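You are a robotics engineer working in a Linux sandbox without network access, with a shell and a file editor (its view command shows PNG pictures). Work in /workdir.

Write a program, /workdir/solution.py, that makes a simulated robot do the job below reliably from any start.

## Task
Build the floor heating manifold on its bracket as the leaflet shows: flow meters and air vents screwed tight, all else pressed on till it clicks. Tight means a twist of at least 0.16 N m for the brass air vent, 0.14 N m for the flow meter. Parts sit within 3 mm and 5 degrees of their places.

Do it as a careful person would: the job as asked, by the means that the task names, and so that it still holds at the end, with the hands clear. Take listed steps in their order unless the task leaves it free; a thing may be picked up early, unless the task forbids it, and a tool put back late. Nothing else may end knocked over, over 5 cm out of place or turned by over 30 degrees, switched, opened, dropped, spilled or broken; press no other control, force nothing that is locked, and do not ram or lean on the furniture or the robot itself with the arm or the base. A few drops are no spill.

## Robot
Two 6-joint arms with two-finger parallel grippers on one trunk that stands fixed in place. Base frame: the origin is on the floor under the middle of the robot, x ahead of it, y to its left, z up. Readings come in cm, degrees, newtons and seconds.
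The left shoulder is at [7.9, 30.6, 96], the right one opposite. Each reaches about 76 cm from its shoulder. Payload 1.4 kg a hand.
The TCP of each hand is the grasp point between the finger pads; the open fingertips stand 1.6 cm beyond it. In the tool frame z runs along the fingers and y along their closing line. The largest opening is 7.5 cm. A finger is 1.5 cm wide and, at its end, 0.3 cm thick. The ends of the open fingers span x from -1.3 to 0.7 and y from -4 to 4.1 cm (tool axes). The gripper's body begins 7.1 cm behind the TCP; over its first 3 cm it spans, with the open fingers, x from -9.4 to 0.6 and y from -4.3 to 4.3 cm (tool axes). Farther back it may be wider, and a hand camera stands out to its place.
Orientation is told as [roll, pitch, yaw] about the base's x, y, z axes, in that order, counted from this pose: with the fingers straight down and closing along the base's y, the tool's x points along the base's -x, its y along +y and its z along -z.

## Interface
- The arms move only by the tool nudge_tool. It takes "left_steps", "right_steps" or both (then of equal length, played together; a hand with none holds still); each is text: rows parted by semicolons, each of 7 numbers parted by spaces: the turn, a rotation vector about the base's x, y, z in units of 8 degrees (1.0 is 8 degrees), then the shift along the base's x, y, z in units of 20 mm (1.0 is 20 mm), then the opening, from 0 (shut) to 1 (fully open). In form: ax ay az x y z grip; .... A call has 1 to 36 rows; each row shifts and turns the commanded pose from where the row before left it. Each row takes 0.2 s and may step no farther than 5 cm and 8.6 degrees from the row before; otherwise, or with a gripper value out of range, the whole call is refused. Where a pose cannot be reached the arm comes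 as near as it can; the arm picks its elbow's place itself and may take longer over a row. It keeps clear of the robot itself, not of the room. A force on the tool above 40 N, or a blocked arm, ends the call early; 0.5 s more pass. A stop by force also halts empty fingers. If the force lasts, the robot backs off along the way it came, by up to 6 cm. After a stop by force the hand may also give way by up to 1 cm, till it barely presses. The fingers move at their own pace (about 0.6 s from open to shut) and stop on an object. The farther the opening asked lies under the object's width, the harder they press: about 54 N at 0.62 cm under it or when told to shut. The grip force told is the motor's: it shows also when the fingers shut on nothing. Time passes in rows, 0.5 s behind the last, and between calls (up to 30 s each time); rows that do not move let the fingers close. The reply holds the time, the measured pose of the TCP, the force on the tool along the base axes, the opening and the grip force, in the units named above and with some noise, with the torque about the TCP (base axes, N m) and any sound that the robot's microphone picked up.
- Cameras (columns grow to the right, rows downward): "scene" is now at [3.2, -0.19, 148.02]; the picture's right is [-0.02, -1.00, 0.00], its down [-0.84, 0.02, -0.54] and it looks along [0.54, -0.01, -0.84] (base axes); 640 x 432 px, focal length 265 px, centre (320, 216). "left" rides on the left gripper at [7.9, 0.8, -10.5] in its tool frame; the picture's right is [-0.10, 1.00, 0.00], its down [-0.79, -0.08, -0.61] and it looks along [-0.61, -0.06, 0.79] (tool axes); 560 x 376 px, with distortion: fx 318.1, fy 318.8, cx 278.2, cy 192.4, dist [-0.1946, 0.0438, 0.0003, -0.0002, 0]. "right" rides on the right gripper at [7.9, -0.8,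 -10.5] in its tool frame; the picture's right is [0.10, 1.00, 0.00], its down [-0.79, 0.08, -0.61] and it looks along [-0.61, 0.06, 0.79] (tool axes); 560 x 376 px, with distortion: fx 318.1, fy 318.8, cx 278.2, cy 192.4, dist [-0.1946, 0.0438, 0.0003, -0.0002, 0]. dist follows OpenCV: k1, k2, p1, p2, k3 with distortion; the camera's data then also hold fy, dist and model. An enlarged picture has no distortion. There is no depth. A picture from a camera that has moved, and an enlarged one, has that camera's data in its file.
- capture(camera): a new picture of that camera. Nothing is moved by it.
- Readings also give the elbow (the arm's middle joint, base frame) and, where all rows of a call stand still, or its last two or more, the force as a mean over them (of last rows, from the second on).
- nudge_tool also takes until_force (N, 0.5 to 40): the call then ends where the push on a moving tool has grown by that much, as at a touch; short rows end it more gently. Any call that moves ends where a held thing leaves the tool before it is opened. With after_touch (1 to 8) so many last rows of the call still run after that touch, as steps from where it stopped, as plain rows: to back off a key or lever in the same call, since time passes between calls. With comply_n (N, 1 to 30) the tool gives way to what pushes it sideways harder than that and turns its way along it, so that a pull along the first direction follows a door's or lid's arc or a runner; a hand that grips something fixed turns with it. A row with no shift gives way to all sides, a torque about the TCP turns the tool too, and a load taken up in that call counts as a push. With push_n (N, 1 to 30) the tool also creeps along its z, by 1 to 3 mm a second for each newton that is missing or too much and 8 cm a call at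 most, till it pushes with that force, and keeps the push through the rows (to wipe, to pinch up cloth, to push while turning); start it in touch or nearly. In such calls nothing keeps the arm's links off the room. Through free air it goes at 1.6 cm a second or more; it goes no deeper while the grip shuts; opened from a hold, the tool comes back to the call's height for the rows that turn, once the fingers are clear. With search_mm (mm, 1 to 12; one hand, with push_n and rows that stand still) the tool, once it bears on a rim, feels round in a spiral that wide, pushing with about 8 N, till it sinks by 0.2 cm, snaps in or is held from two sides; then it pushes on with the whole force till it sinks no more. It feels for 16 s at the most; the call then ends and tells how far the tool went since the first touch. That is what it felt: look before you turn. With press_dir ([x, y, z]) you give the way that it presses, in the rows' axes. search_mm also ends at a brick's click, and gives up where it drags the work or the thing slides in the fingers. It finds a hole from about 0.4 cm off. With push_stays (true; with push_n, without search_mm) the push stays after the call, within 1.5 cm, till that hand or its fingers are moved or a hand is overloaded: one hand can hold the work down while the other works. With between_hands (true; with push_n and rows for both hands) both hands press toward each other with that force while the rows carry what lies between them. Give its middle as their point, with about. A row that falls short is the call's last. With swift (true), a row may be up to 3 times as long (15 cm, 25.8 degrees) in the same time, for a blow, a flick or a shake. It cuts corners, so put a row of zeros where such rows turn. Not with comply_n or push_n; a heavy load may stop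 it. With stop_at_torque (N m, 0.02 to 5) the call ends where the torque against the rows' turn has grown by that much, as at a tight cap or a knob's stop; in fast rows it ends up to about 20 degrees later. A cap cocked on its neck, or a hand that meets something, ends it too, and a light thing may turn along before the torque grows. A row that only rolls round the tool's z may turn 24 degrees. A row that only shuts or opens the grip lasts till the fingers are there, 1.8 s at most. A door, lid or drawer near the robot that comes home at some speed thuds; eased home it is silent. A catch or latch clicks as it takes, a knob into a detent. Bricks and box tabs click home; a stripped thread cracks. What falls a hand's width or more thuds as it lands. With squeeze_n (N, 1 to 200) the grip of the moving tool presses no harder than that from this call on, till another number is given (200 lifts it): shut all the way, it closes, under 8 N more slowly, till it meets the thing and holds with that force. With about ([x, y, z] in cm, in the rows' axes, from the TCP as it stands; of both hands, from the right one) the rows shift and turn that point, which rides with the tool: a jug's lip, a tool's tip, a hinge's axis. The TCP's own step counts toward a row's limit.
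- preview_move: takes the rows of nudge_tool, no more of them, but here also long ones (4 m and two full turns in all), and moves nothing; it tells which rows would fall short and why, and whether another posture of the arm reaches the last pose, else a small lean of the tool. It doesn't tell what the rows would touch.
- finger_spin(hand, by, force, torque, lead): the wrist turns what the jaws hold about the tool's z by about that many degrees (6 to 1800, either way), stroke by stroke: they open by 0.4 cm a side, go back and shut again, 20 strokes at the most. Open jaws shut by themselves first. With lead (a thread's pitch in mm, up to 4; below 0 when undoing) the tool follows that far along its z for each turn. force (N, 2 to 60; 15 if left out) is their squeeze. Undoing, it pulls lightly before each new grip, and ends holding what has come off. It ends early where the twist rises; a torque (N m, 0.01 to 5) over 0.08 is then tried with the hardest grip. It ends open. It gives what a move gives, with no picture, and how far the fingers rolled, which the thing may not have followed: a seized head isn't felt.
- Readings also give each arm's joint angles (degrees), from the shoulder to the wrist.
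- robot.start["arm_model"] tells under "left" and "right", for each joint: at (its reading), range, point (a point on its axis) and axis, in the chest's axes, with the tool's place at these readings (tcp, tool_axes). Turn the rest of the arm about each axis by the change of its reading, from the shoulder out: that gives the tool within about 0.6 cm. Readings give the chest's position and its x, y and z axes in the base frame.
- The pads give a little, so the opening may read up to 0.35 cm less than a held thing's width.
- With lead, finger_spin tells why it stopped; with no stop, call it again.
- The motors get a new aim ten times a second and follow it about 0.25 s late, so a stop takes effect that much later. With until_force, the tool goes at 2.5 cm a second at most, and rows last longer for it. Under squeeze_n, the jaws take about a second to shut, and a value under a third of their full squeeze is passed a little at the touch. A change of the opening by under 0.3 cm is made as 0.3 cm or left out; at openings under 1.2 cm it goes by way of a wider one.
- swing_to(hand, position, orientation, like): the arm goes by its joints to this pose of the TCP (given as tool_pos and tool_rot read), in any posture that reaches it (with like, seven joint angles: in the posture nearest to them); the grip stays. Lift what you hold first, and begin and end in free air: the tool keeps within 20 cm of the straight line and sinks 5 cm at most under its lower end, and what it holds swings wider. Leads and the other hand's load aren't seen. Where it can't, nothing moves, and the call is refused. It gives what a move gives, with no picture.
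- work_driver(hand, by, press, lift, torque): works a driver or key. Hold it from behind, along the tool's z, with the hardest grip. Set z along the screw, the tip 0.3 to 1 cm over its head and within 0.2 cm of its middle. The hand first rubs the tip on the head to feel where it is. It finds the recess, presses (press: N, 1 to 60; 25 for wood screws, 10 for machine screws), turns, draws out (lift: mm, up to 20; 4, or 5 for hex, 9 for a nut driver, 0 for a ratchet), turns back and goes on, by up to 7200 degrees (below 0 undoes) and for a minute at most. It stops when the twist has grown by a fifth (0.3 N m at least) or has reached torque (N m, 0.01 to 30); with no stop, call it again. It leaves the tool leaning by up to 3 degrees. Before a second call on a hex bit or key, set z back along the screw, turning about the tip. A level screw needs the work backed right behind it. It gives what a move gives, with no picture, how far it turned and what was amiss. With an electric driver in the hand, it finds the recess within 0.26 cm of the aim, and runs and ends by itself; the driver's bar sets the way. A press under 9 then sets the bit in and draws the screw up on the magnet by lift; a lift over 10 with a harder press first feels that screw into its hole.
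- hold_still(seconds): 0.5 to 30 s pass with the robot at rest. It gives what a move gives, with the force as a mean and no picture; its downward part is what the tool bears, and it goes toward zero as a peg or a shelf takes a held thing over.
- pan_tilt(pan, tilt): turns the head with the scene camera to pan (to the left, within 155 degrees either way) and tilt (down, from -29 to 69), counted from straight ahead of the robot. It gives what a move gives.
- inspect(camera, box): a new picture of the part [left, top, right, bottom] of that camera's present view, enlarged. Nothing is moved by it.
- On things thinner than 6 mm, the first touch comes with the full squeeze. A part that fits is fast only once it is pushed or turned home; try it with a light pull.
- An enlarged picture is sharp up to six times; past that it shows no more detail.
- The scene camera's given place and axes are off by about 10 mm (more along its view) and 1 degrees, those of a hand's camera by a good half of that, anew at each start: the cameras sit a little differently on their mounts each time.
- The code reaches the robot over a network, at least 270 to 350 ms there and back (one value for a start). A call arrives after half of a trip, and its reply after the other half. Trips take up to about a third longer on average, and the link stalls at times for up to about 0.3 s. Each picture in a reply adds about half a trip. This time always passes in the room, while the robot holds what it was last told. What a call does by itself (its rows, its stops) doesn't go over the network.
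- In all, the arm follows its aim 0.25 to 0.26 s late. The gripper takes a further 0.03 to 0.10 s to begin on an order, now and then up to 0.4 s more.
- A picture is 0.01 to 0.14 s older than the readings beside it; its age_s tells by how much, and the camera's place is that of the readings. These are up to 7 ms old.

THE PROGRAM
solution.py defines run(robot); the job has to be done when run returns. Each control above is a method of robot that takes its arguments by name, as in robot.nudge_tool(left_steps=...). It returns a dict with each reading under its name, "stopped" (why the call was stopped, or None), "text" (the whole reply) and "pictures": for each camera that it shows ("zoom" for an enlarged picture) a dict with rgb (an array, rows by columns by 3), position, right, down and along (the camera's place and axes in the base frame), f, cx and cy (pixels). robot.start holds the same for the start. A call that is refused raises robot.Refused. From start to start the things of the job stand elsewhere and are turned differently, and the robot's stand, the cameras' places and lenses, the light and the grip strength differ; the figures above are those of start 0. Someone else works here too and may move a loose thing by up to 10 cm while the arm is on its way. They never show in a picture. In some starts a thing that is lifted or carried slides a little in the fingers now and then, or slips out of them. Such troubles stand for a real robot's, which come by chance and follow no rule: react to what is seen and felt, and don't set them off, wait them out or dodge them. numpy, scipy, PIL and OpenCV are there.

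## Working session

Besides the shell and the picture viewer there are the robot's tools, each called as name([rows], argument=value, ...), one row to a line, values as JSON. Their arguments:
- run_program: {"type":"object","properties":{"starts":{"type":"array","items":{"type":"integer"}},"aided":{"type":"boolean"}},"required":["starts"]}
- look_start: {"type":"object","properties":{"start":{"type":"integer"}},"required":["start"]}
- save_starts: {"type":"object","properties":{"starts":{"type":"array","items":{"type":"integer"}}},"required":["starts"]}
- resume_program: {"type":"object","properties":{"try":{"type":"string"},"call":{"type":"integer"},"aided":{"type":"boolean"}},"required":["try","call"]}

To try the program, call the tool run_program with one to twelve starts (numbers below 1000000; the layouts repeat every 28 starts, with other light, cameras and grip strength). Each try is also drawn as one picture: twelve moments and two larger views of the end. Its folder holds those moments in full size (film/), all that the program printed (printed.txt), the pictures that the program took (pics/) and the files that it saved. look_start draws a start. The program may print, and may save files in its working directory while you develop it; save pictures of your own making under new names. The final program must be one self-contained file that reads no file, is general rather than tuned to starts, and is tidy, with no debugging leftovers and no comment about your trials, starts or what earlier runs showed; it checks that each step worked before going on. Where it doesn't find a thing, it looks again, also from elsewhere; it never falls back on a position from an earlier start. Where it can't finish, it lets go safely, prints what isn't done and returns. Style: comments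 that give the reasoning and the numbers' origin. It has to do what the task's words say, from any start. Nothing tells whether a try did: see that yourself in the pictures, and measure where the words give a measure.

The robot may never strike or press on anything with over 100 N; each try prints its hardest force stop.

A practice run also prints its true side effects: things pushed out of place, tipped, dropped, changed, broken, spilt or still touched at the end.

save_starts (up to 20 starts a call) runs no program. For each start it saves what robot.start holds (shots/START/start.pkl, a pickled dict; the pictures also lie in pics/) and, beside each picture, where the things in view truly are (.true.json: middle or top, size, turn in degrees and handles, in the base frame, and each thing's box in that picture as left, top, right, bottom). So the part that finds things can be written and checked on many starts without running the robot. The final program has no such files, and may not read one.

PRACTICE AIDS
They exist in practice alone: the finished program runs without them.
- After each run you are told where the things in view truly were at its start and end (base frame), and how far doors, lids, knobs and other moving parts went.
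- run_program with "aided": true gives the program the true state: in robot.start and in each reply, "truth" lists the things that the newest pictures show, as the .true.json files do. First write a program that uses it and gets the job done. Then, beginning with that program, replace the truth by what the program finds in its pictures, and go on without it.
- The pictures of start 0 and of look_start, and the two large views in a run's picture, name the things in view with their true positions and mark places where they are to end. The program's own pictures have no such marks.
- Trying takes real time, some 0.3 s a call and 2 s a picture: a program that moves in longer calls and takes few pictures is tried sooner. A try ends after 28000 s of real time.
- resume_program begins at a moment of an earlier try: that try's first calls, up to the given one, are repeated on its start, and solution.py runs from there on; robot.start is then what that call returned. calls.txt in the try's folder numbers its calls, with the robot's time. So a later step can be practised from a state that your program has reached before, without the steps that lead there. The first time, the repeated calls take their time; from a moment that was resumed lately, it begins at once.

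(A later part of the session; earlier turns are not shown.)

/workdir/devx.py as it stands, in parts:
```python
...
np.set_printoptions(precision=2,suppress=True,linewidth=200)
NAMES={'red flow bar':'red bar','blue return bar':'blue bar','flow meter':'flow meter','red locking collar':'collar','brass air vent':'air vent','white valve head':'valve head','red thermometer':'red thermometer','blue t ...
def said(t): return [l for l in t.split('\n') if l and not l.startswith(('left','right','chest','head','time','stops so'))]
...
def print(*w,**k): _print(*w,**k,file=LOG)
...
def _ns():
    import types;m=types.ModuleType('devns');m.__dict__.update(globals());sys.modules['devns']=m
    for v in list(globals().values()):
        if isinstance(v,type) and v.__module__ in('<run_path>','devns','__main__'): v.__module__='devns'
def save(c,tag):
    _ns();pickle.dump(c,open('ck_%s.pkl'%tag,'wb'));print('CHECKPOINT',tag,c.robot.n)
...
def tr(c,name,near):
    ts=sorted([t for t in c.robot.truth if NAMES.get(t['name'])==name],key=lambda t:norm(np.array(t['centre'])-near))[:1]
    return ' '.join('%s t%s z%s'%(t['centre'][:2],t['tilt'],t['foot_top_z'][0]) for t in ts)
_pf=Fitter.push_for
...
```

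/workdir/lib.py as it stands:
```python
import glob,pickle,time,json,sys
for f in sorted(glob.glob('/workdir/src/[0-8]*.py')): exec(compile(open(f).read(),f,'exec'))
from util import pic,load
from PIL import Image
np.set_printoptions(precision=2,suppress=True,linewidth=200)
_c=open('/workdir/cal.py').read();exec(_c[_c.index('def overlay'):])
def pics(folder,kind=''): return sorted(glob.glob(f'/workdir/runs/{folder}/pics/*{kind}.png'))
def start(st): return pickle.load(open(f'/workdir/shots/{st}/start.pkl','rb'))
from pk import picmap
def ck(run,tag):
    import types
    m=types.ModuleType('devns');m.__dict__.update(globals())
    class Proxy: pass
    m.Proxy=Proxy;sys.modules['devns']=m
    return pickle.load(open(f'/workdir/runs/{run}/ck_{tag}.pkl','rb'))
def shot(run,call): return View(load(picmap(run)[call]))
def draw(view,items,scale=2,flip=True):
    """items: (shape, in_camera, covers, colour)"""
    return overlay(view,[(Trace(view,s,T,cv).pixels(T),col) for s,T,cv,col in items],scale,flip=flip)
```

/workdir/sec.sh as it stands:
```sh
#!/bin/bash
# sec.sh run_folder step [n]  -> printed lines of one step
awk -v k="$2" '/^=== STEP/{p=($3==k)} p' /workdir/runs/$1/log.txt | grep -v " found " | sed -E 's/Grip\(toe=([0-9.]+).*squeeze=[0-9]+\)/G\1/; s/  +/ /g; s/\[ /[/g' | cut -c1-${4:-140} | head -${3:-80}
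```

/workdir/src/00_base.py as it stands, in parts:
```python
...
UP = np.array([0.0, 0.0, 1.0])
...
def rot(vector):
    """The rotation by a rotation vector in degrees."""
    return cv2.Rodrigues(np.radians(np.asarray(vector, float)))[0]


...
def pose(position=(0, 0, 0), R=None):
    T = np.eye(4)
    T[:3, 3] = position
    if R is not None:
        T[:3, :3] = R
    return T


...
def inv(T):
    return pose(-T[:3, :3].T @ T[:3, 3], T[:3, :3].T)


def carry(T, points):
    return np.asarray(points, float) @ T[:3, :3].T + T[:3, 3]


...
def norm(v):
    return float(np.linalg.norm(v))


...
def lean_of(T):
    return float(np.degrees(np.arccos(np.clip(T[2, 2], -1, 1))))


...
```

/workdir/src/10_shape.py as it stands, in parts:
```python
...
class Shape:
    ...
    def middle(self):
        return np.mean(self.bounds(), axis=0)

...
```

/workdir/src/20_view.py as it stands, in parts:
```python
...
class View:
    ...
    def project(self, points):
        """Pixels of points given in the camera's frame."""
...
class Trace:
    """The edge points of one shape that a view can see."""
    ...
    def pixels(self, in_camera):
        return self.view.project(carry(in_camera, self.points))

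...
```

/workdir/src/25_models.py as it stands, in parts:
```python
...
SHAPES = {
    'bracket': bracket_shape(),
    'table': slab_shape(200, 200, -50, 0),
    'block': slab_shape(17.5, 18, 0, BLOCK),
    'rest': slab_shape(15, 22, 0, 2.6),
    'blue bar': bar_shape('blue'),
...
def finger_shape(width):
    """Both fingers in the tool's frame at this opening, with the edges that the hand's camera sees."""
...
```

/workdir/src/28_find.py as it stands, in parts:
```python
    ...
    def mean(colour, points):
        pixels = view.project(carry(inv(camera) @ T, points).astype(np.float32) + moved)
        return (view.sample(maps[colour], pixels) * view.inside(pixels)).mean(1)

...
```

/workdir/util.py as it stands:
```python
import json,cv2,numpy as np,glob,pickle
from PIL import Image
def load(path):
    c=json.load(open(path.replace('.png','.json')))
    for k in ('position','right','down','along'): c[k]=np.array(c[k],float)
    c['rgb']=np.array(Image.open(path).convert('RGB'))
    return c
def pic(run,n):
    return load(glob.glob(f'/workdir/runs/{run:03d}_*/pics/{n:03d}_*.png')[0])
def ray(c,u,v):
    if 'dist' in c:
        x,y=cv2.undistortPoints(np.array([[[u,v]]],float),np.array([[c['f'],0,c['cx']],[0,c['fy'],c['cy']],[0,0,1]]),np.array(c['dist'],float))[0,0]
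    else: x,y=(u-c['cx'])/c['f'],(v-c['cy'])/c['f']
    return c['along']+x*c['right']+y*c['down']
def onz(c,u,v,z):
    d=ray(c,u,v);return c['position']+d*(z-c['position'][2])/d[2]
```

```bash
cd /workdir; cat > sm.sh <<'E'
#!/bin/bash
# sm.sh run  -> troubles and failed steps of all starts of a run
for d in /workdir/runs/$1_start*; do echo "## $(basename $d)"; grep -vE '^\[[0-9]+ [0-9]+\]|^CHECK|^DONE|PRESS|TRUTH|^=== |^  *\[[0-9]+\] SAID \[.heard' $d/log.txt | sed -E 's/; the commanded pose is now the measured one//' | cut -c1-${2:-170}; done
E
chmod +x sm.sh; ./sm.sh 026
```

```text
## 026_start1
flow meter, middle socket: the flow meter does not get tight
flow meter, middle socket: the flow meter does not get tight
flow meter, middle socket: the flow meter does not get tight
flow meter, middle socket: the flow meter does not get tight
FAILED 3 flow meter [62.5, -6.5] t0 z85.8
flow meter, right socket: the fingers shut to 0.0 cm on the flow meter
flow meter, right socket: the fingers shut to 0.0 cm on the flow meter
flow meter, right socket: the fingers shut to 0.0 cm on the flow meter
flow meter, right socket: the fingers shut to 0.0 cm on the flow meter
FAILED 4 flow meter [62.5, -6.5] t0 z85.8
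valve head, left boss: the valve head sits 0.3 cm off its place
   [1114] SAID ['stopped in row 7 (right hand): the arm was blocked']
valve head, left boss: right arm stopped in row 7 (right hand): the arm was blocked
   [1131] SAID ['stopped in row 36 (right hand): the force on the tool passed its limit at 50 N (the readings are from after the stop)']
valve head, left boss: right arm stopped in row 36 (right hand): the force on the tool passed its limit at 50 N (the readings are from after the stop)
valve head, left boss: no valve head is in sight
FAILED 10 valve head [52.7, -0.7] t10 z81.9
valve head, middle boss: no valve head is in sight
valve head, middle boss: no valve head is in sight
valve head, middle boss: no valve head is in sight
valve head, middle boss: no valve head is in sight
FAILED 11 valve head [52.7, -0.7] t10 z81.9
valve head, right boss: no valve head is in sight
valve head, right boss: no valve head is in sight
valve head, right boss: no valve head is in sight
valve head, right boss: no valve head is in sight
FAILED 12 valve head [52.7, -0.7] t10 z81.9
red thermometer, red bar: the red thermometer is not in its place
red thermometer, red bar: no red thermometer is in sight
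red thermometer, red bar: no red thermometer is in sight
red thermometer, red bar: no red thermometer is in sight
FAILED 13 red thermometer [62.5, 5.3] t0 z85.8
blue thermometer, blue bar: the blue thermometer does not click
blue thermometer, blue bar: no blue thermometer is in sight
blue thermometer, blue bar: no blue thermometer is in sight
blue thermometer, blue bar: no blue thermometer is in sight
FAILED 14 blue thermometer [52.5, 5.3] t1 z82.2
## 026_start2
flow meter, left socket: the flow meter does not get tight
   [373] SAID ['stopped in row 13 (left hand): the held thing left the tool']
flow meter, left socket: left arm stopped in row 13 (left hand): the held thing left the tool
flow meter, left socket: the flow meter does not get tight
flow meter, left socket: the flow meter does not get tight
FAILED 2 flow meter [62.5, 4.0] t0 z85.8
flow meter, middle socket: the fingers shut to 0.0 cm on the flow meter
flow meter, middle socket: the fingers shut to 0.0 cm on the flow meter
flow meter, middle socket: the fingers shut to 0.0 cm on the flow meter
flow meter, middle socket: the fingers shut to 0.0 cm on the flow meter
FAILED 3 flow meter [62.5, 4.0] t0 z85.8
flow meter, right socket: the fingers shut to 0.0 cm on the flow meter
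flow meter, right socket: the fingers shut to 0.0 cm on the flow meter
flow meter, right socket: the fingers shut to 0.0 cm on the flow meter
flow meter, right socket: the fingers shut to 0.0 cm on the flow meter
FAILED 4 flow meter [62.5, 4.0] t0 z85.8
air vent, red bar: the air vent does not get tight
air vent, red bar: the air vent does not get tight
air vent, red bar: the air vent does not get tight
air vent, red bar: the air vent does not get tight
FAILED 5 air vent [62.5, -13.3] t0 z85.8
air vent, blue bar: the fingers shut to 0.0 cm on the air vent
air vent, blue bar: the fingers shut to 0.0 cm on the air vent
air vent, blue bar: the fingers shut to 0.0 cm on the air vent
air vent, blue bar: the fingers shut to 0.0 cm on the air vent
FAILED 6 air vent [62.5, -13.3] t0 z85.8
valve head, middle boss: the valve head sits 0.3 cm off its place
   [1416] SAID ['stopped in row 8 (right hand): the arm was blocked']
valve head, middle boss: right arm stopped in row 8 (right hand): the arm was blocked
valve head, middle boss: no valve head is in sight
valve head, middle boss: no valve head is in sight
FAILED 11 valve head [52.8, -1.1] t12 z81.9
valve head, right boss: no valve head is in sight
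valve head, right boss: no valve head is in sight
valve head, right boss: no valve head is in sight
valve head, right boss: no valve head is in sight
FAILED 12 valve head [52.8, -1.1] t12 z81.9
red thermometer, red bar: the red thermometer does not click
red thermometer, red bar: no red thermometer is in sight
red thermometer, red bar: no red thermometer is in sight
red thermometer, red bar: no red thermometer is in sight
FAILED 13 red thermometer [70.1, 6.5] t90 z73.4
## 026_start4
flow meter, middle socket: the flow meter does not get tight
flow meter, middle socket: the flow meter does not get tight
flow meter, middle socket: the flow meter does not get tight
flow meter, middle socket: the flow meter does not get tight
FAILED 3 flow meter [62.5, -1.5] t0 z85.8
flow meter, right socket: the fingers shut to 0.0 cm on the flow meter
flow meter, right socket: the fingers shut to 0.0 cm on the flow meter
flow meter, right socket: the fingers shut to 0.0 cm on the flow meter
flow meter, right socket: the fingers shut to 0.0 cm on the flow meter
FAILED 4 flow meter [62.5, -1.5] t0 z85.8
air vent, red bar: the air vent does not get tight
air vent, red bar: the air vent does not get tight
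air vent, red bar: the air vent does not get tight
air vent, red bar: the air vent does not get tight
FAILED 5 air vent [62.5, -13.3] t0 z85.8
air vent, blue bar: the fingers shut to 0.0 cm on the air vent
air vent, blue bar: the fingers shut to 0.0 cm on the air vent
air vent, blue bar: the fingers shut to 0.0 cm on the air vent
air vent, blue bar: the fingers shut to 0.0 cm on the air vent
FAILED 6 air vent [62.5, -13.3] t0 z85.8
valve head, right boss: no valve head is in sight
valve head, right boss: no valve head is in sight
valve head, right boss: no valve head is in sight
valve head, right boss: no valve head is in sight
FAILED 12 valve head [52.5, -1.5] t1 z82.2
## 026_start5
air vent, red bar: the air vent does not get tight
air vent, red bar: the air vent does not get tight
air vent, red bar: the air vent does not get tight
air vent, red bar: the air vent does not get tight
FAILED 5 air vent [62.5, -13.3] t0 z85.8
air vent, blue bar: the fingers shut to 0.0 cm on the air vent
air vent, blue bar: the fingers shut to 0.0 cm on the air vent
air vent, blue bar: the fingers shut to 0.0 cm on the air vent
air vent, blue bar: the fingers shut to 0.0 cm on the air vent
FAILED 6 air vent [62.5, -13.3] t0 z85.8
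red thermometer, red bar: the red thermometer does not click
red thermometer, red bar: no red thermometer is in sight
red thermometer, red bar: no red thermometer is in sight
red thermometer, red bar: no red thermometer is in sight
FAILED 13 red thermometer [68.5, 8.4] t155 z73.8
## 026_start6
flow meter, left socket: the flow meter does not get tight
flow meter, left socket: the flow meter does not get tight
flow meter, left socket: the flow meter does not get tight
flow meter, left socket: the flow meter does not get tight
FAILED 2 flow meter [62.5, 4.0] t0 z85.8
   [571] SAID ['stopped in row 8 (left hand): the held thing left the tool']
flow meter, middle socket: left arm stopped in row 8 (left hand): the held thing left the tool
flow meter, middle socket: the fingers shut to 0.0 cm on the flow meter
flow meter, middle socket: the fingers shut to 0.0 cm on the flow meter
flow meter, middle socket: the fingers shut to 0.0 cm on the flow meter
FAILED 3 flow meter [62.5, 4.0] t0 z85.8
flow meter, right socket: the fingers shut to 0.0 cm on the flow meter
flow meter, right socket: the fingers shut to 0.0 cm on the flow meter
flow meter, right socket: the fingers shut to 0.0 cm on the flow meter
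flow meter, right socket: the fingers shut to 0.0 cm on the flow meter
FAILED 4 flow meter [62.5, 4.0] t0 z85.8
air vent, red bar: the air vent does not get tight
air vent, red bar: the air vent does not get tight
air vent, red bar: the air vent does not get tight
air vent, red bar: the air vent does not get tight
FAILED 5 air vent [62.5, -13.3] t0 z85.8
air vent, blue bar: the fingers shut to 0.0 cm on the air vent
air vent, blue bar: the fingers shut to 0.0 cm on the air vent
air vent, blue bar: the fingers shut to 0.0 cm on the air vent
air vent, blue bar: the fingers shut to 0.0 cm on the air vent
FAILED 6 air vent [62.5, -13.3] t0 z85.8
valve head, middle boss: the valve head sits 0.3 cm off its place
   [1396] SAID ['stopped in row 8 (right hand): the arm was blocked']
valve head, middle boss: right arm stopped in row 8 (right hand): the arm was blocked
valve head, middle boss: no valve head is in sight
valve head, middle boss: no valve head is in sight
FAILED 11 valve head [52.8, -1.1] t12 z81.9
valve head, right boss: no valve head is in sight
valve head, right boss: no valve head is in sight
valve head, right boss: no valve head is in sight
valve head, right boss: no valve head is in sight
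FAILED 12 valve head [52.8, -1.1] t12 z81.9
## 026_start8
air vent, blue bar: the air vent does not get tight
air vent, blue bar: the air vent does not get tight
air vent, blue bar: the air vent does not get tight
air vent, blue bar: the air vent does not get tight
FAILED 6 air vent [52.5, -13.3] t0 z81.8
valve head, right boss: the valve head is not where it was
```

```bash
cd /workdir; for s in 1 2 4 5 6 8; do echo "## $s"; awk '/^=== STEP/{st=$3; n=0} /  stroke/{sk=$4" "$(NF-2)" "$(NF-1)" "$NF} /idle twist/{id=$NF} /twists/{n++; if(n<=2){sub(/.*twists/,""); gsub(/0\./,""); gsub(/ +/," "); print st, sk, "idle", id, $0}}' runs/026_start$s/log.txt; done | cut -c1-150
```

```text
## 1
2 left 60 15.0 -75.0 idle 0.08  [06 08 06 07 06 07 08 07 09 13 07 5 35]
3 right 60 60.0 -30.0 idle 0.04  [1 07 06 08 08 07 09 13 11 1 14 31 18 29 24 27 17 33 21 17 2 ]
3 right 60 60.0 -30.0 idle 0.08  [21 2 21 17 21 3 23 24 3 42 26 27 17 17 4 19 25 25 26 25 2 ]
5 right 70 75.0 -37.5 idle 0.06  [07 12 1 07 11 07 11 08 22 3 28]
6 right 35 82.5 -37.5 idle 0.03  [09 06 02 03 09 06 07 12 28 26]
## 2
2 right 60 60.0 -7.5 idle 0.08  [11 11 11 11 13 13 09 1 12 11 06 11 11 1 27 28 3 16 24 18 2 27 14 16 18 18 2 3 ]
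2 left 60 22.5 -75.0 idle 0.03  [21 25 22 27 29 28 29 22 23 17 22 17 3 2 26 27 19 27 18 24]
5 right 70 75.0 -37.5 idle 0.07  [ 07 12 11 11 12 11 13 14 11 26 08 -01 -01 11 -01 03 ]
5 right 70 75.0 -37.5 idle 0.07  [-02 01 - 09 19 -04 03 -01 1 01 -01 08 02 01 01 02 05]
## 4
2 left 60 30.0 -82.5 idle 0.0  [05 02 04 04 06 05 03 08 26 18 22 37]
3 right 65 67.5 -22.5 idle 0.03  [14 1 1 08 08 11 1 12 1 1 08 15 19 23 41 24 34 26 23 25 18]
3 right 65 67.5 -22.5 idle 0.04  [24 28 27 26 26 26 25 28 27 14 43 21 31 24 23 3 39 33 28 43 25]
5 right 70 75.0 -37.5 idle 0.03  [11 09 12 11 12 09 08 1 09 17 16 15 22 21 16 14 27]
5 right 70 75.0 -37.5 idle 0.05  [16 12 18 19 29 19 09 29 29 24 28 16 16 23 23 23 27]
## 5
2 left 60 30.0 -75.0 idle 0.03  [12 12 09 12 11 07 14 1 1 44 3 ]
3 right 60 60.0 -22.5 idle 0.08  [1 16 1 1 08 09 11 06 09 08 1 14 31 24 37 27 26 31 3 ]
4 right 60 75.0 -30.0 idle 0.07  [09 1 11 12 05 07 08 11 11 36 34]
5 right 60 75.0 -30.0 idle 0.08  [1 08 07 05 1 14 11 1 09 22 14 15 06 17 21 07 1 15]
5 right 60 75.0 -30.0 idle 0.05  [08 1 23 14 11 15 07 11 08 15 13 14 15 1 1 19 08 09]
## 6
2 left 60 22.5 -75.0 idle 0.02  [14 13 06 09 09 1 01 09 08 09 17 1 11 2 19 14 11 15 18 17]
2 left 60 22.5 -75.0 idle 0.05  [18 18 26 12 11 36 13 18 15 15 15 22 19 15 28 16 14 29 15 18]
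5 right 70 75.0 -37.5 idle 0.07  [07 09 08 1 1 1 11 1 13 2 08 17 24 14 17 19 13]
5 right 70 75.0 -37.5 idle 0.08  [2 14 18 22 21 18 23 09 19 18 11 29 16 17 17 18 13]
## 8
2 left 60 22.5 -75.0 idle 0.06  [1 05 1 11 14 07 12 08 1 11 19 29 37]
3 right 60 60.0 -22.5 idle 0.06  [1 07 08 11 11 11 12 11 11 12 1 09 29 36]
4 right 60 75.0 -30.0 idle 0.05  [12 08 09 06 12 1 11 08 09 6 31]
5 right 50 67.5 -37.5 idle 0.06  [06 08 15 13 08 09 08 09 12 23 22 25 26 26 24 23 29 27]
6 right 35 82.5 -37.5 idle 0.07  [04 1 04 08 07 07 1 11 17 34 18 2 23 17 29 24]
6 right 35 82.5 -37.5 idle 0.03  [22 18 22 35 18 37 18 32 21 34 24 39 25 36 22 22]
```

```bash
cd /workdir; cat > mv.py <<'E'
# mv.py run_folder... : things whose true place changed between pictures, from the .true.json files / looks
import sys,glob,json,pickle,numpy as np,re,os
for run in sys.argv[1:]:
    print('##',run);print(sorted(os.listdir(f'runs/{run}/pics'))[:8]);break
E
python mv.py 026_start2; python - <<'E'
import pickle
L=pickle.load(open('/workdir/runs/026_start2/looks.pkl','rb'))
print(len(L)); print(L[50]['truth'][:2])
E
head -5 runs/026_start2/calls.txt; cat runs/026_start2/printed.txt | tail -5
```

```text
## 026_start2
['000_left.json', '000_left.png', '000_right.json', '000_right.png', '000_scene.json', '000_scene.png', '002_scene.json', '002_scene.png']
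131
[{'name': 'red flow bar', 'centre': [62.5, -0.7, 84.3], 'size': [30.9, 3.5, 7.1], 'yaw': -90.0, 'tilt': 0, 'foot_top_z': [80.7, 87.8]}, {'name': 'blue return bar', 'centre': [52.5, -0.7, 80.3], 'size': [30.9, 3.5, 7.1], 'yaw': -90.0, 'tilt': 0, 'foot_top_z': [76.7, 83.8]}]
1 1.4 s pan_tilt
2 1.7 s capture
3 2.1 s inspect
4 3.0 s inspect
5 3.5 s inspect
```

```bash
cd /workdir; ./sec.sh 026_start2 11 60 150
```

```text
=== STEP 11 valve head t=3228
[1361 3228] plan 0.8 right valve head [41.35 -37.73] G3.0 50 -45.0 45.0 7.5
[1363 3240] thing valve head 0.58 221 [0.02 0. -0.07 0.05 0.08 0. -0.16 -0.05 0. -0. -0.01 -0. ]
[1365 3243] thing valve head 0.65 292 [0.03 0.02 -0.02 0.04 0.03 0. -0.07 -0.05 0. -0. -0. -0. ]
[1369 3249] width 3.85
[1370 3249] held 0.68 269 [-0.01 -0.03 -0.02 -0.07 -0.55 -0.09]
[1376 3266] held 0.77 268 [-0.01 -0. -0.05 -0.11 -0.83 0.13]
[1376 3266] hand 0.69 1266 [0.16 -0.21 0.01 0.08 0.03 -0.1 ]
[1376 3266] off [0.08 -0.26 0.08 0.59 -0.09 -0.14]
[1379 3270] held 0.78 266 [-0. 0. 0. 0.02 -0.01 -0.02]
[1379 3270] hand 0.7 1275 [-0.02 0.04 -0. 0.01 -0.07 0.13]
[1379 3270] off [-0.11 -0.04 -0.14 -0.02 0.16 0.07]
[1381 3272] held 0.75 268 [-0.01 -0. -0.03 -0.13 -0.95 0.13]
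[1381 3272] hand 0.69 1285 [-0.08 0.06 0.09 0.05 -0.19 0.24]
[1381 3272] gauge [-0.01 -0.04 0.66 0.72 -0.5 0.01] by joints [0.05 -0.11 0.53] [-4.21 -2.93 6.83]
[1383 3281] held 0.73 268 [-0. -0. -0.05 -0.08 -0.55 0.08]
[1383 3281] hand 0.7 1297 [0.01 -0.1 -0.11 0.07 -0.03 0.22]
[1383 3281] gauge [-0. -0.04 0.54 0.94 -0.43 0.04] by joints [-0.01 0.03 0.58] [0.19 -1.42 2.55]
[1385 3285] push 0 [-0.03 -0.01 0.41] [-5.88 -4.16 5.19] 
[1386 3286] push 5 [-0.11 -0.12 0.25] [-2.67 -2.93 10.9 ] 
[1387 3288] push 10 [-0.18 -0.27 0.01] [-2.33 -1.48 14.18] 
[1388 3289] push 15 [-0.36 -0.44 -0.38] [0.02 0.59 14.87] 
 [1389] SAID ['heard: snap']
[1389 3291] push 20 [-0.56 -0.49 -0.72] [-0.15 -0.63 17.21] heard: snap
[1394 3297] hand 0.72 1178 [-0.08 0.15 -0.08 0.01 0.09 0.13]
[1394 3297] inspect valve head 0.67 220 [-0.09 -0.16 0.27 -0.33 0.22 -0. ]
valve head, middle boss: the valve head sits 0.3 cm off its place
[1398 3303] plan 0.8 right valve head [44.11 -22.36] G3.0 50 45.0 45.0 7.5
[1400 3317] thing valve head 0.71 222 [0.02 0. -0.1 -0.04 0.15 -0. -0.25 -0.03 0. -0. -0.01 0. ]
[1402 3320] thing valve head 0.72 291 [-0.03 -0.03 0.02 0.07 0. -0. 0.07 0.11 -0. -0.01 0. -0. ]
[1404 3324] width 3.9
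[1405 3324] held 0.75 274 [0.06 -0.04 0.03 -0.03 0.64 -0.17]
[1412 3343] held 0.6 202 [-0.03 -0.04 -0.03 0.01 11.34 -0.28]
[1412 3343] hand 0.24 1125 [0.11 0.09 -0.02 -0.34 -0.2 0.14]
[1412 3343] off [0.84 0.86 1.83 -5.2 4.4 0.77]
 [1416] SAID ['stopped in row 8 (right hand): the arm was blocked; the commanded pose is now the measured one']
valve head, middle boss: right arm stopped in row 8 (right hand): the arm was blocked; the commanded pose is now the measured one
valve head, middle boss: no valve head is in sight
valve head, middle boss: no valve head is in sight
FAILED 11 valve head [52.8, -1.1] t12 z81.9
CHECKPOINT 11 1429
```

```bash
cd /workdir; for a in "1 14" "2 13" "5 13"; do set -- $a; ./sec.sh 026_start$1 $2 200 150 | grep -E "plan|gauge|push|PRESS|SAID|therm.*:|occup|STEP" | head -24; done
```

```text
=== STEP 14 blue thermometer t=2807
[1206 2807] plan 0.76 right blue thermometer [52.78 -44.22] G2.25 45 7.5 37.5 -15.0
[1224 2858] gauge [0.06 0.08 1.29 0.25 -0.08 0.02] by joints [0.06 0.03 1.17] [-1.31 -1.03 3.6 ]
[1226 2863] push 0 [0.01 0.04 0.64] [-2.11 -1.56 5.29] 
[1227 2864] push 5 [-0.02 -0.04 0.34] [-1.51 -1.52 7.59] 
[1228 2866] push 10 [-0.16 -0.17 0.07] [-1.29 -0.47 13.13] 
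[1229 2867] push 15 [-0.36 -0.38 -0.25] [-1.43 -0.08 19.02] 
[1230 2869] push 20 [-0.48 -0.52 -0.59] [-1.98 0.09 22.27] 
[1231 2870] push 25 [-0.66 -0.7 -1.21] [0.33 2.43 22.89] 
 PRESS before 30 slip [-0.06 0.03 0.1 0.04 -0.5 0.05] [52.5, 5.3] t1 z82.2
[1233 2872] push 30 [-0.68 -0.73 -1.34] [0.95 3.87 26.7 ] 
 PRESS before 35 slip [-0.04 0.03 0.08 0.05 -0.37 0.04] [52.4, 5.3] t1 z82.2
[1235 2874] push 35 [-0.7 -0.75 -1.41] [-2.05 1.34 29.87] 
 PRESS before 40 slip [-0.05 0.03 0.08 0.04 -0.49 0.05] [52.4, 5.3] t1 z82.2
[1237 2876] push 40 [-0.66 -0.71 -1.53] [-6.58 -1.78 33.51] 
[1240 2880] gauge [0.16 0.05 0.54 -0.24 -1.2 0.22] by joints [0.16 0.05 0.54] [2.89 3.66 -7.31]
blue thermometer, blue bar: the blue thermometer does not click
blue thermometer, blue bar: no blue thermometer is in sight
blue thermometer, blue bar: no blue thermometer is in sight
blue thermometer, blue bar: no blue thermometer is in sight
=== STEP 13 red thermometer t=3363
[1441 3363] plan 0.88 right red thermometer [53.24 -21.15] G2.25 55 7.5 7.5 -7.5
 [1451] SAID ['heard: thud, thud, thud, thud']
[1466 3435] gauge [0.02 0.01 1.79 0.22 -0.85 -0.17] by joints [0.09 -0.06 1.5 ] [-5.88 -4.1 6.06]
[1468 3444] gauge [-0.01 -0.02 1.23 0.11 0. 0.13] by joints [-0.1 0.12 1.2 ] [0.33 0.77 -0.43]
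[1472 3451] plan 0.73 left red thermometer [50.91 10.58] G2.25 50 0.0 0.0 -60.0
[1495 3492] gauge [0.4 -0.24 2.09 0.07 -1.1 -0.06] by joints [0.37 -0.1 2.03] [-0.3 -0.43 4.44]
[1497 3500] gauge [0.44 -0.54 1.37 -0.34 -2.23 -0.66] by joints [0.46 -0.34 1.47] [4.15 -1.84 -0.95]
[1499 3504] push 0 [0.44 -0.35 0.69] [-2.17 0.33 0.5 ] 
[1500 3506] push 5 [0.31 -0.43 0.28] [3.19 -1.29 2.42] 
[1501 3507] push 10 [-0.02 -0.63 -0.28] [3.59 -1.07 4.57] 
[1502 3508] push 15 [-0.07 -0.48 -0.47] [4.88 -1.94 11.32] 
[1503 3510] push 20 [-0.36 -0.51 -0.88] [4.19 -1.47 15.71] 
[1504 3511] push 25 [-0.43 -0.4 -1.07] [5.33 -1.97 21.78] 
 PRESS before 30 slip [-0.04 0.03 0.12 -0.58 1.46 0.72] [63.3, 9.5] t3 z85.8
[1506 3513] push 30 [-0.47 -0.24 -1.68] [2.62 -2.27 22.4 ] 
 PRESS before 35 slip [0.12 -0.03 -0.26 -0.6 0.97 0.41] [63.3, 9.5] t3 z85.8
[1508 3515] push 35 [-0.4 -0.15 -1.71] [-0.41 -3.09 26.02] 
 PRESS before 40 slip [-0.11 -0.07 -0.26 0.06 -3.59 -0.41] [63.3, 9.5] t3 z85.8
[1510 3517] push 40 [-0.34 -0.1 -1.84] [-5.97 -3.14 29.8 ] 
[1513 3520] gauge [0.28 -0.81 0.78 -2.11 0.03 -0.52] by joints [0.22 -0.77 0.89] [3.2 -1.61 -2.49]
red thermometer, red bar: the red thermometer does not click
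 [1515] SAID ['heard: thud']
red thermometer, red bar: no red thermometer is in sight
=== STEP 13 red thermometer t=2722
[1140 2722] plan 0.84 right red thermometer [52.87 -26.32] G2.25 55 0.0 7.5 -7.5
[1162 2767] gauge [0.24 0.16 1.71 0.19 1.2 -0.31] by joints [0.26 0.04 1.49] [-1.67 -2.98 1.42]
[1164 2776] gauge [0.34 0.12 1.82 1.39 -3.13 -0.11] by joints [0.26 0.14 1.71] [-1.33 -2.18 -0.11]
[1175 2793] gauge [0.39 0.14 1.63 0.87 -1.34 -0.35] by joints [0.22 0.26 1.52] [0.23 -0.75 1.42]
[1177 2802] gauge [0.27 0.08 1.48 0.53 2.2 -0.35] by joints [0.05 0.27 1.47] [1.92 1.56 -0.6 ]
[1181 2811] plan 0.74 left red thermometer [52.44 10.96] G2.25 50 0.0 0.0 -67.5
[1200 2849] gauge [-0.09 0.04 1.82 1.12 -0.84 0.52] by joints [-0.05 0.23 1.54] [-4.55 -0.06 8.77]
[1202 2858] gauge [-0.13 -0.09 1.8 0.59 -1.3 0.28] by joints [-0.06 0.05 1.64] [-2.95 -0.32 5.46]
[1211 2871] gauge [-0.21 0.02 1.78 0.42 0.59 -0.32] by joints [-0.19 0.08 1.49] [-8.44 0.12 12.47]
[1213 2880] gauge [-0.24 0.01 1.85 0.67 0.2 0.11] by joints [-0.22 0.02 1.75] [-3.61 -0.59 6.21]
[1226 2900] gauge [0.41 0.08 2.06 -0.23 -1.37 0.29] by joints [0.31 -0.06 1.77] [-2.21 0.88 5.33]
[1228 2909] gauge [0.38 -0.7 1.53 -1.49 -1.96 -0.93] by joints [0.44 -0.44 1.54] [4.6 -2.51 -1.17]
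[1233 2917] gauge [0.59 -0.3 1.76 -0.74 -2.49 -0.11] by joints [0.6 -0.15 1.6 ] [0.14 -0.27 1.97]
[1235 2926] gauge [0.37 -0.53 1.32 -2.16 -0.42 -0.34] by joints [0.4 -0.39 1.4 ] [4.5 -1.85 -1.04]
[1237 2930] push 0 [0.44 -0.35 0.8 ] [0.92 -0.81 1.41] 
[1238 2932] push 5 [0.38 -0.36 0.48] [3.33 -1.12 2.83] 
[1239 2933] push 10 [0.13 -0.48 -0.22] [5.08 -1.81 3.96] 
[1240 2935] push 15 [0. -0.52 -0.44] [7.77 -2.44 10.57] 
[1241 2936] push 20 [-0.22 -0.44 -0.83] [7.28 -2.1 12.99] 
[1242 2938] push 25 [-0.3 -0.36 -1.04] [7.24 -2.34 17.64] 
 PRESS before 30 slip [-0.04 0.05 -0.07 0.06 -2.17 0.15] [63.5, 9.8] t6 z85.7
[1244 2940] push 30 [-0.22 -0.16 -1.08] [6.04 -3.13 21.28] 
 PRESS before 35 slip [-0.07 0.04 -0.03 0.05 -2.17 0.1 ] [63.5, 9.8] t6 z85.7
```

```bash
cd /workdir; for s in 1 2 4 5 6 8; do echo "## $s"; awk '/^=== STEP/{st=$3} / plan /{pl=$5" "$(NF-3)" "$(NF-1)} / push .*snap/{print st, pl, "push", $4}' runs/026_start$s/log.txt | sed 's/\.0//g' | tr '\n' ';'; echo; done; ./sec.sh 026_start8 12 12; ./sec.sh 026_start4 12 8;  grep -E "found valve" runs/026_start4/log.txt | tail -8
```

```text
## 1
0 left 45 -52.5 push 40;1 left 50 -37.5 push 25;7 right 50 22.5 push 15;8 right 45 22.5 push 10;9 right 45 0 push 10;10 right 50 45 push 25;13 right 55 15 push 20;
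## 2
0 left 45 -37.5 push 25;1 left 50 -22.5 push 35;7 left 45 -22.5 push 5;8 right 50 15 push 10;9 right 45 15 push 10;10 right 50 45 push 40;11 right 50 45 push 20;14 right 55 7.5 push 20;
## 4
0 left 45 -52.5 push 25;1 left 50 -30 push 35;7 left 45 -22.5 push 5;8 left 50 -15 push 25;9 right 45 15 push 10;10 right 50 22.5 push 30;11 right 50 45 push 15;13 left 45 0 push 20;14 right 45 7.5 push 25;
## 5
0 left 45 -37.5 push 30;1 left 50 -22.5 push 20;7 left 45 -22.5 push 10;8 right 50 15 push 35;9 right 45 7.5 push 20;10 right 50 37.5 push 30;11 right 50 52.5 push 20;12 right 50 52.5 push 25;14 right 55 7.5 push 20;
## 6
0 left 45 -52.5 push 20;1 left 50 -30 push 20;7 left 45 -22.5 push 20;8 right 50 15 push 15;9 right 45 15 push 5;10 right 50 7.5 push 25;11 right 50 45 push 15;13 left 45 0 push 25;14 right 45 7.5 push 20;
## 8
0 left 45 -37.5 push 15;1 left 50 -22.5 push 20;7 left 45 -22.5 push 25;8 right 45 22.5 push 20;9 right 45 7.5 push 15;10 right 50 45 push 20;11 right 50 45 push 20;12 right 50 45 push 25;13 right 55 30 push 35;14 right 45 7.5 push 20;
=== STEP 12 valve head t=2626
[1096 2626] plan 0.79 right valve head [43.98 -19.16] G3.0 50 45.0 45.0 7.5
[1098 2636] thing valve head 0.28 217 [0.03 0.09 0.05 0.05 0. 0.01 -0.33 -1.17 -0. 0. -0. -0. ]
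[1098 2636] thing valve head 0.36 190 [-0.02 0. -0.04 -0.01 0.05 0.01 2.25 -0.47 0. -0. -0. 0. ]
valve head, right boss: the valve head is not where it was
[1102 2642] plan 0.79 right valve head [37.95 -22.62] G3.0 50 45.0 45.0 7.5
[1104 2655] thing valve head 0.82 204 [0.01 -0.02 0.03 0.03 0.01 -0.01 -0.15 0.17 -0. -0. -0. -0. ]
[1106 2658] thing valve head 0.81 269 [-0.01 0.02 -0.01 0.04 0.04 0. 0.03 -0.08 0. -0. -0. 0. ]
[1108 2662] width 3.88
[1109 2662] held 0.83 246 [0. -0.02 -0.02 -0.05 0.04 -0.03]
[1114 2675] held 0.84 240 [-0.01 -0. -0.04 0.03 -0.8 -0.05]
[1114 2675] hand 0.76 1055 [-0.02 0.06 0.01 -0.04 -0.02 0.13]
=== STEP 12 valve head t=3525
valve head, right boss: no valve head is in sight
valve head, right boss: no valve head is in sight
valve head, right boss: no valve head is in sight
valve head, right boss: no valve head is in sight
FAILED 12 valve head [52.5, -1.5] t1 z82.2
CHECKPOINT 12 1498
[1220 2979] found valve head 0.71 [ 42.06 -28.42] -0.0
[1220 2979] found valve head 0.63 [ 44.84 -20.54] -0.0
[1237 3023] found valve head 0.72 [ 42.06 -28.42] 0.0
[1237 3023] found valve head 0.62 [ 44.84 -20.55] -0.0
[1254 3066] found valve head 0.7 [ 42.06 -28.42] 0.0
[1254 3066] found valve head 0.62 [ 44.84 -20.54] -0.0
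[1271 3110] found valve head 0.71 [ 42.05 -28.42] -0.0
[1271 3110] found valve head 0.62 [ 44.84 -20.55] -0.01
```

```bash
cd /workdir; cat > gl.py <<'E'
# gl.py run step... : gauge lines with the truth of the held part
import sys,re
from lib import *
N={'red bar':'red flow bar','blue bar':'blue return bar','collar':'red locking collar','air vent':'brass air vent','valve head':'white valve head'}
run=sys.argv[1];L={l['call']:l for l in pickle.load(open(f'runs/{run}/looks.pkl','rb'))}
st=None
for line in open(f'runs/{run}/log.txt'):
    if line.startswith('=== STEP'): st=line.split()[2]
    m=re.match(r'\[(\d+) \d+\] +(gauge|off) (\[.*?\])',line)
    if m and st in sys.argv[2:]:
        l=L.get(int(m[1]))
        if not l or not l['held']: continue
        p=(l['T']@l['held'][1])[:3,3];ts=sorted([t for t in l['truth'] if t['name']==N.get(l['held'][0],l['held'][0])],key=lambda t:norm(np.array(t['centre'][:2])-p[:2]))[:1]
        print(m[1],m[2],re.sub(r' +',' ',m[3]),l['side'][0],*['%s t%s z%s'%(t['centre'][:2],t['tilt'],t['foot_top_z'][0]) for t in ts])
E
python gl.py 026_start5 13; python gl.py 026_start2 13 | tail -9
```

```text
1154 off [-0.08 0.01 -0.25 -0.19 1.65 0.11] r [52.3, 10.3] t0 z84.1
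1156 off [ 0.31 0.13 0.03 0.53 -2.36 0.3 ] r [52.4, 10.3] t2 z84.2
1158 off [ 0.01 0.26 -0.01 -0.3 2.13 -0.01] r [52.1, 10.5] t1 z84.4
1160 off [ 0.22 -0.05 0.02 0.15 -2.48 -0.09] r [52.3, 10.1] t1 z84.2
1162 gauge [ 0.24 0.16 1.71 0.19 1.2 -0.31] r [52.4, 10.3] t0 z83.6
1164 gauge [ 0.34 0.12 1.82 1.39 -3.13 -0.11] r [52.3, 10.2] t2 z83.5
1166 off [-0.09 0.2 0.08 -0.23 2.64 0.03] r [52.0, 10.4] t1 z84.4
1169 off [ 0.02 -0.03 0.01 0.56 -2.49 0.01] r [52.0, 10.1] t1 z84.2
1171 off [ 0.14 0.1 0.2 0.22 -0.34 -0.2 ] r [52.1, 10.3] t1 z84.5
1173 off [-0.09 -0.13 -0.09 -0.39 0.29 0.32] r [52.0, 10.0] t2 z84.0
1175 gauge [ 0.39 0.14 1.63 0.87 -1.34 -0.35] r [52.4, 10.3] t1 z83.4
1177 gauge [ 0.27 0.08 1.48 0.53 2.2 -0.35] r [52.5, 10.2] t1 z83.3
1194 off [-0.38 -0.23 -0.27 -0.22 4.75 -0.16] l [62.4, 10.1] t3 z87.8
1198 off [ 0. 0.12 -0.17 -0.15 0.8 -0.14] l [62.7, 10.5] t1 z88.0
1200 gauge [-0.09 0.04 1.82 1.12 -0.84 0.52] l [62.5, 10.3] t3 z87.5
1202 gauge [-0.13 -0.09 1.8 0.59 -1.3 0.28] l [62.5, 10.2] t2 z87.5
1205 off [-0.03 -0.16 -0.02 0.29 -0.34 -0.17] l [62.6, 10.0] t1 z88.3
1207 off [-0.02 -0.16 -0.08 -0.1 -0.17 0.1 ] l [62.7, 10.1] t0 z88.2
1209 off [-0.01 -0.07 0.04 -0. 0.03 0.01] l [62.7, 10.2] t0 z88.3
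1211 gauge [-0.21 0.02 1.78 0.42 0.59 -0.32] l [62.5, 10.3] t0 z87.5
1213 gauge [-0.24 0.01 1.85 0.67 0.2 0.11] l [62.5, 10.3] t1 z87.5
1218 off [ 0.1 -0.07 -0.05 -0.33 -1.19 0.06] l [62.8, 10.3] t1 z88.2
1220 off [-0.08 -0.02 0.06 0.1 -2.89 0.09] l [62.7, 10.3] t0 z88.2
1222 off [-0.13 0.03 -0.13 -0.06 3.55 -0.07] l [62.8, 10.3] t3 z88.0
1224 off [ 0.04 0.28 -0.06 0.55 -0.07 0.33] l [62.9, 10.6] t0 z88.1
1226 gauge [ 0.41 0.08 2.06 -0.23 -1.37 0.29] l [63.2, 10.4] t2 z87.7
1228 gauge [ 0.38 -0.7 1.53 -1.49 -1.96 -0.93] l [63.3, 9.6] t4 z87.1
1231 off [0.02 0.02 0.06 0.79 0.17 0.41] l [62.9, 10.3] t2 z88.2
1233 gauge [ 0.59 -0.3 1.76 -0.74 -2.49 -0.11] l [63.5, 10.0] t4 z87.3
1235 gauge [ 0.37 -0.53 1.32 -2.16 -0.42 -0.34] l [63.4, 9.8] t5 z86.9
1251 gauge [ 0.47 -0.57 1.09 -1.83 -2.84 0.14] l [63.4, 9.9] t5 z86.6
1466 gauge [ 0.02 0.01 1.79 0.22 -0.85 -0.17] r [52.5, 10.3] t3 z83.4
1468 gauge [-0.01 -0.02 1.23 0.11 0. 0.13] r [52.5, 10.2] t2 z82.9
1484 off [-0.32 -0.25 0.04 -0.91 0.15 0.13] l [62.6, 10.2] t1 z88.2
1487 off [-0.1 0.14 0. 1.02 0.43 -0.47] l [62.8, 10.4] t1 z88.1
1489 off [-0.14 0.03 -0. -0.24 -2.97 -0.26] l [62.8, 10.2] t1 z88.0
1493 off [-0.11 -0.22 -0.07 -0.53 5.07 -0. ] l [63.0, 10.0] t2 z88.1
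1495 gauge [ 0.4 -0.24 2.09 0.07 -1.1 -0.06] l [63.3, 10.0] t5 z87.6
1497 gauge [ 0.44 -0.54 1.37 -0.34 -2.23 -0.66] l [63.4, 9.7] t5 z87.0
1513 gauge [ 0.28 -0.81 0.78 -2.11 0.03 -0.52] l [63.3, 9.5] t3 z86.4
```

```bash
cd /workdir; cat > he.py <<'E'
# he.py runs... : error of the estimated held part against the truth, in the hand's heading (forward, left, up)
from lib import *
from collections import defaultdict
N={'red bar':'red flow bar','blue bar':'blue return bar','collar':'red locking collar','air vent':'brass air vent','valve head':'white valve head'}
def records(run):
    L=pickle.load(open(f'runs/{run}/looks.pkl','rb'))
    ys=[t['centre'][1] for l in L[-20:] for t in l['truth'] if t['name']=='red flow bar' and t['yaw']==-90];y0=-6.5 if np.median(ys)<-4 else -1.5
    for l in L:
        if not l['held'] or not l['seen']: continue
        name,hold=l['held'];B=l['things'][0][1];W=pose([52.5,y0,74])@inv(B)
        T=W@l['seen'][0];P=T@hold;mid=carry(P,SHAPES[name].middle())
        ts=sorted([t for t in l['truth'] if t['name']==N.get(name,name)],key=lambda t:norm(np.array(t['centre'])-mid))[:1]
        if ts and norm(np.array(ts[0]['centre'])-mid)<1.5:
            az=np.degrees(np.arctan2(T[1,2],T[0,2]));H=rot([0,0,az])
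            yield l,name,H.T@(mid-ts[0]['centre']),lean_of(P),ts[0]['tilt'],H.T@np.cross(UP,P[:3,2])*57.3
if __name__=='__main__':
    E=defaultdict(list)
    for run in sys.argv[1:]:
        R=defaultdict(list)
        for l,name,e,lean,t,rv in records(run): R[name].append(np.r_[e,lean-t])
        for n in R: E[n].append((run[-2:].strip('t'),np.array(R[n])))
    for n in E:
        print(n,'all',np.vstack([r for _,r in E[n]]).mean(0),'sd',np.vstack([r-r.mean(0) for _,r in E[n]]).std(0))
        print('    ',' '.join('%s:%s'%(s,re.sub(r' +',' ',str(r.mean(0)[:3]))) for s,r in E[n]).replace('0.','.'))
E
sed -i 's/^from collections import defaultdict/from collections import defaultdict\nimport re/' he.py; python he.py 026_start{1,2,4,5,6,8}
```

```text
blue bar all [-0.37  0.42  0.03  0.16] sd [0.02 0.03 0.03 0.28]
     1:[-.4 .39 .02] 2:[-.33 .45 .04] 4:[-.41 .36 .03] 5:[-.38 .44 .04] 6:[-.39 .38 .01] 8:[-.3 .48 .05]
red bar all [-0.28  0.5   0.02  0.12] sd [0.04 0.02 0.02 0.23]
     1:[-.29 .46 -. ] 2:[-.32 .5 -.03] 4:[-.33 .51 -. ] 5:[-.25 .52 .03] 6:[-.31 .5 .08] 8:[-.25 .51 .03]
flow meter all [-0.01 -0.   -0.03  0.13] sd [0.07 0.02 0.03 0.98]
     1:[-. .01 -.03] 2:[ .09 -.01 -.05] 4:[-.02 -. -.03] 5:[-.05 -.01 -.03] 6:[ .03 .02 -.04] 8:[-.05 -. -.04]
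air vent all [-0.05  0.   -0.06  0.07] sd [0.08 0.03 0.04 1.66]
     1:[-.09 .01 -.05] 2:[ .04 -.01 -.11] 4:[-.07 .03 -.01] 5:[-.05 .01 -.06] 6:[-.01 -.03 -.07] 8:[-.08 -. -.08]
collar all [-0.16 -0.01  0.02 -0.27] sd [0.07 0.04 0.04 0.72]
     1:[-.2 -.01 .03] 2:[-.09 . -.01] 4:[-.21 -.02 .03] 5:[-.09 -.01 . ] 6:[-.14 . .01] 8:[-.15 .01 .02]
valve head all [-0.08 -0.02  0.05 -0.28] sd [0.05 0.03 0.04 0.88]
     1:[-.16 -.03 .11] 2:[-.08 -.02 .05] 4:[-.08 -.01 .07] 5:[-.04 -.02 .03] 6:[-.18 -.02 .07] 8:[-.04 -.01 .02]
blue thermometer all [ 0.1   0.01  0.02 -0.2 ] sd [0.04 0.02 0.03 0.54]
     1:[.09 .02 .04] 2:[.09 .02 .06] 4:[-.03 . . ] 5:[.08 .04 .08] 6:[ .26 -.01 -.06] 8:[-.02 -. .03]
red thermometer all [-0.02  0.02  0.02 -0.1 ] sd [0.29 0.05 0.05 1.34]
     2:[-.23 .01 .07] 4:[ .08 -.02 .01] 5:[-.02 .03 .02] 6:[ .21 -.02 -.03] 8:[ .14 -.01 .02]
```

```bash
cd /workdir; sed -n '/def overlay/,/^def bundle/p' cal.py | head -40; cat > ov.py <<'E'
# ov.py run call... : crop round the held part with its model drawn
from lib import *
run=sys.argv[1];L={l['call']:l for l in pickle.load(open(f'runs/{run}/looks.pkl','rb'))};ims=[]
for c in map(int,sys.argv[2:]):
    l=L[c];v=shot(run,c);name,hold=l['held'];T=inv(l['mount'])@hold;sh=SHAPES[name]
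    px=Trace(v,sh,T,[(finger_shape(l['width']),inv(l['mount']),.1)]).pixels(T);m=v.project(carry(T,sh.middle()-[0,0,.7]));k=4
    x0,y0=int(m[0]-75),int(m[1]-85);im=cv2.resize(np.ascontiguousarray(v.rgb[max(y0,0):y0+170,x0:x0+150]),None,fx=k,fy=k,interpolation=cv2.INTER_CUBIC)
    im=np.clip(im*(200/np.percentile(im,98)),0,255).astype(np.uint8)
    for p in px: cv2.circle(im,(int((p[0]-x0+.5)*k),int((p[1]-max(y0,0)+.5)*k)),1,(0,255,0),-1)
    ims.append(im[::-1,::-1])
h=min(len(i) for i in ims);Image.fromarray(np.hstack([i[:h] for i in ims])).save('tmp/m.png')
E
python ov.py 026_start5 1158 1224
```

```text
def overlay(view,items,scale=2,name=None,flip=False):
    im=cv2.resize(np.clip(view.rgb*1.3,0,255).astype(np.uint8),None,fx=scale,fy=scale,interpolation=cv2.INTER_CUBIC)
    for px,col in items:
        for p in px:
            u,v=(p+.5)*scale-.5
            cv2.circle(im,(int(round(u*8)),int(round(v*8))),8,col,-1,cv2.LINE_AA,3)
    if flip: im=im[::-1,::-1].copy()
    if name: Image.fromarray(im).save(name)
    return im
def tile(ims,cols,name,scale=1):
    ims=[cv2.resize(i,None,fx=scale,fy=scale,interpolation=cv2.INTER_AREA) for i in ims]
    h=max(i.shape[0] for i in ims);w=max(i.shape[1] for i in ims)
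    M=np.zeros((h*((len(ims)+cols-1)//cols),w*cols,3),np.uint8)
    for k,i in enumerate(ims): M[k//cols*h:k//cols*h+i.shape[0],k%cols*w:k%cols*w+i.shape[1]]=i
    Image.fromarray(M).save(name)
def pnp(view,P,px):
    r=view.rays(px)[:,:2]
    T0=None
    ok,rv_,t=cv2.solvePnP(np.array(P,float),r.astype(float),np.eye(3),None,flags=cv2.SOLVEPNP_SQPNP)
    return pose(t.ravel(),cv2.Rodrigues(rv_)[0])
def bundle(maker,dims,free,groups,reaches=(6,4,3,2,2,1.5),covers=None,verbose=True,prior=.2):
```

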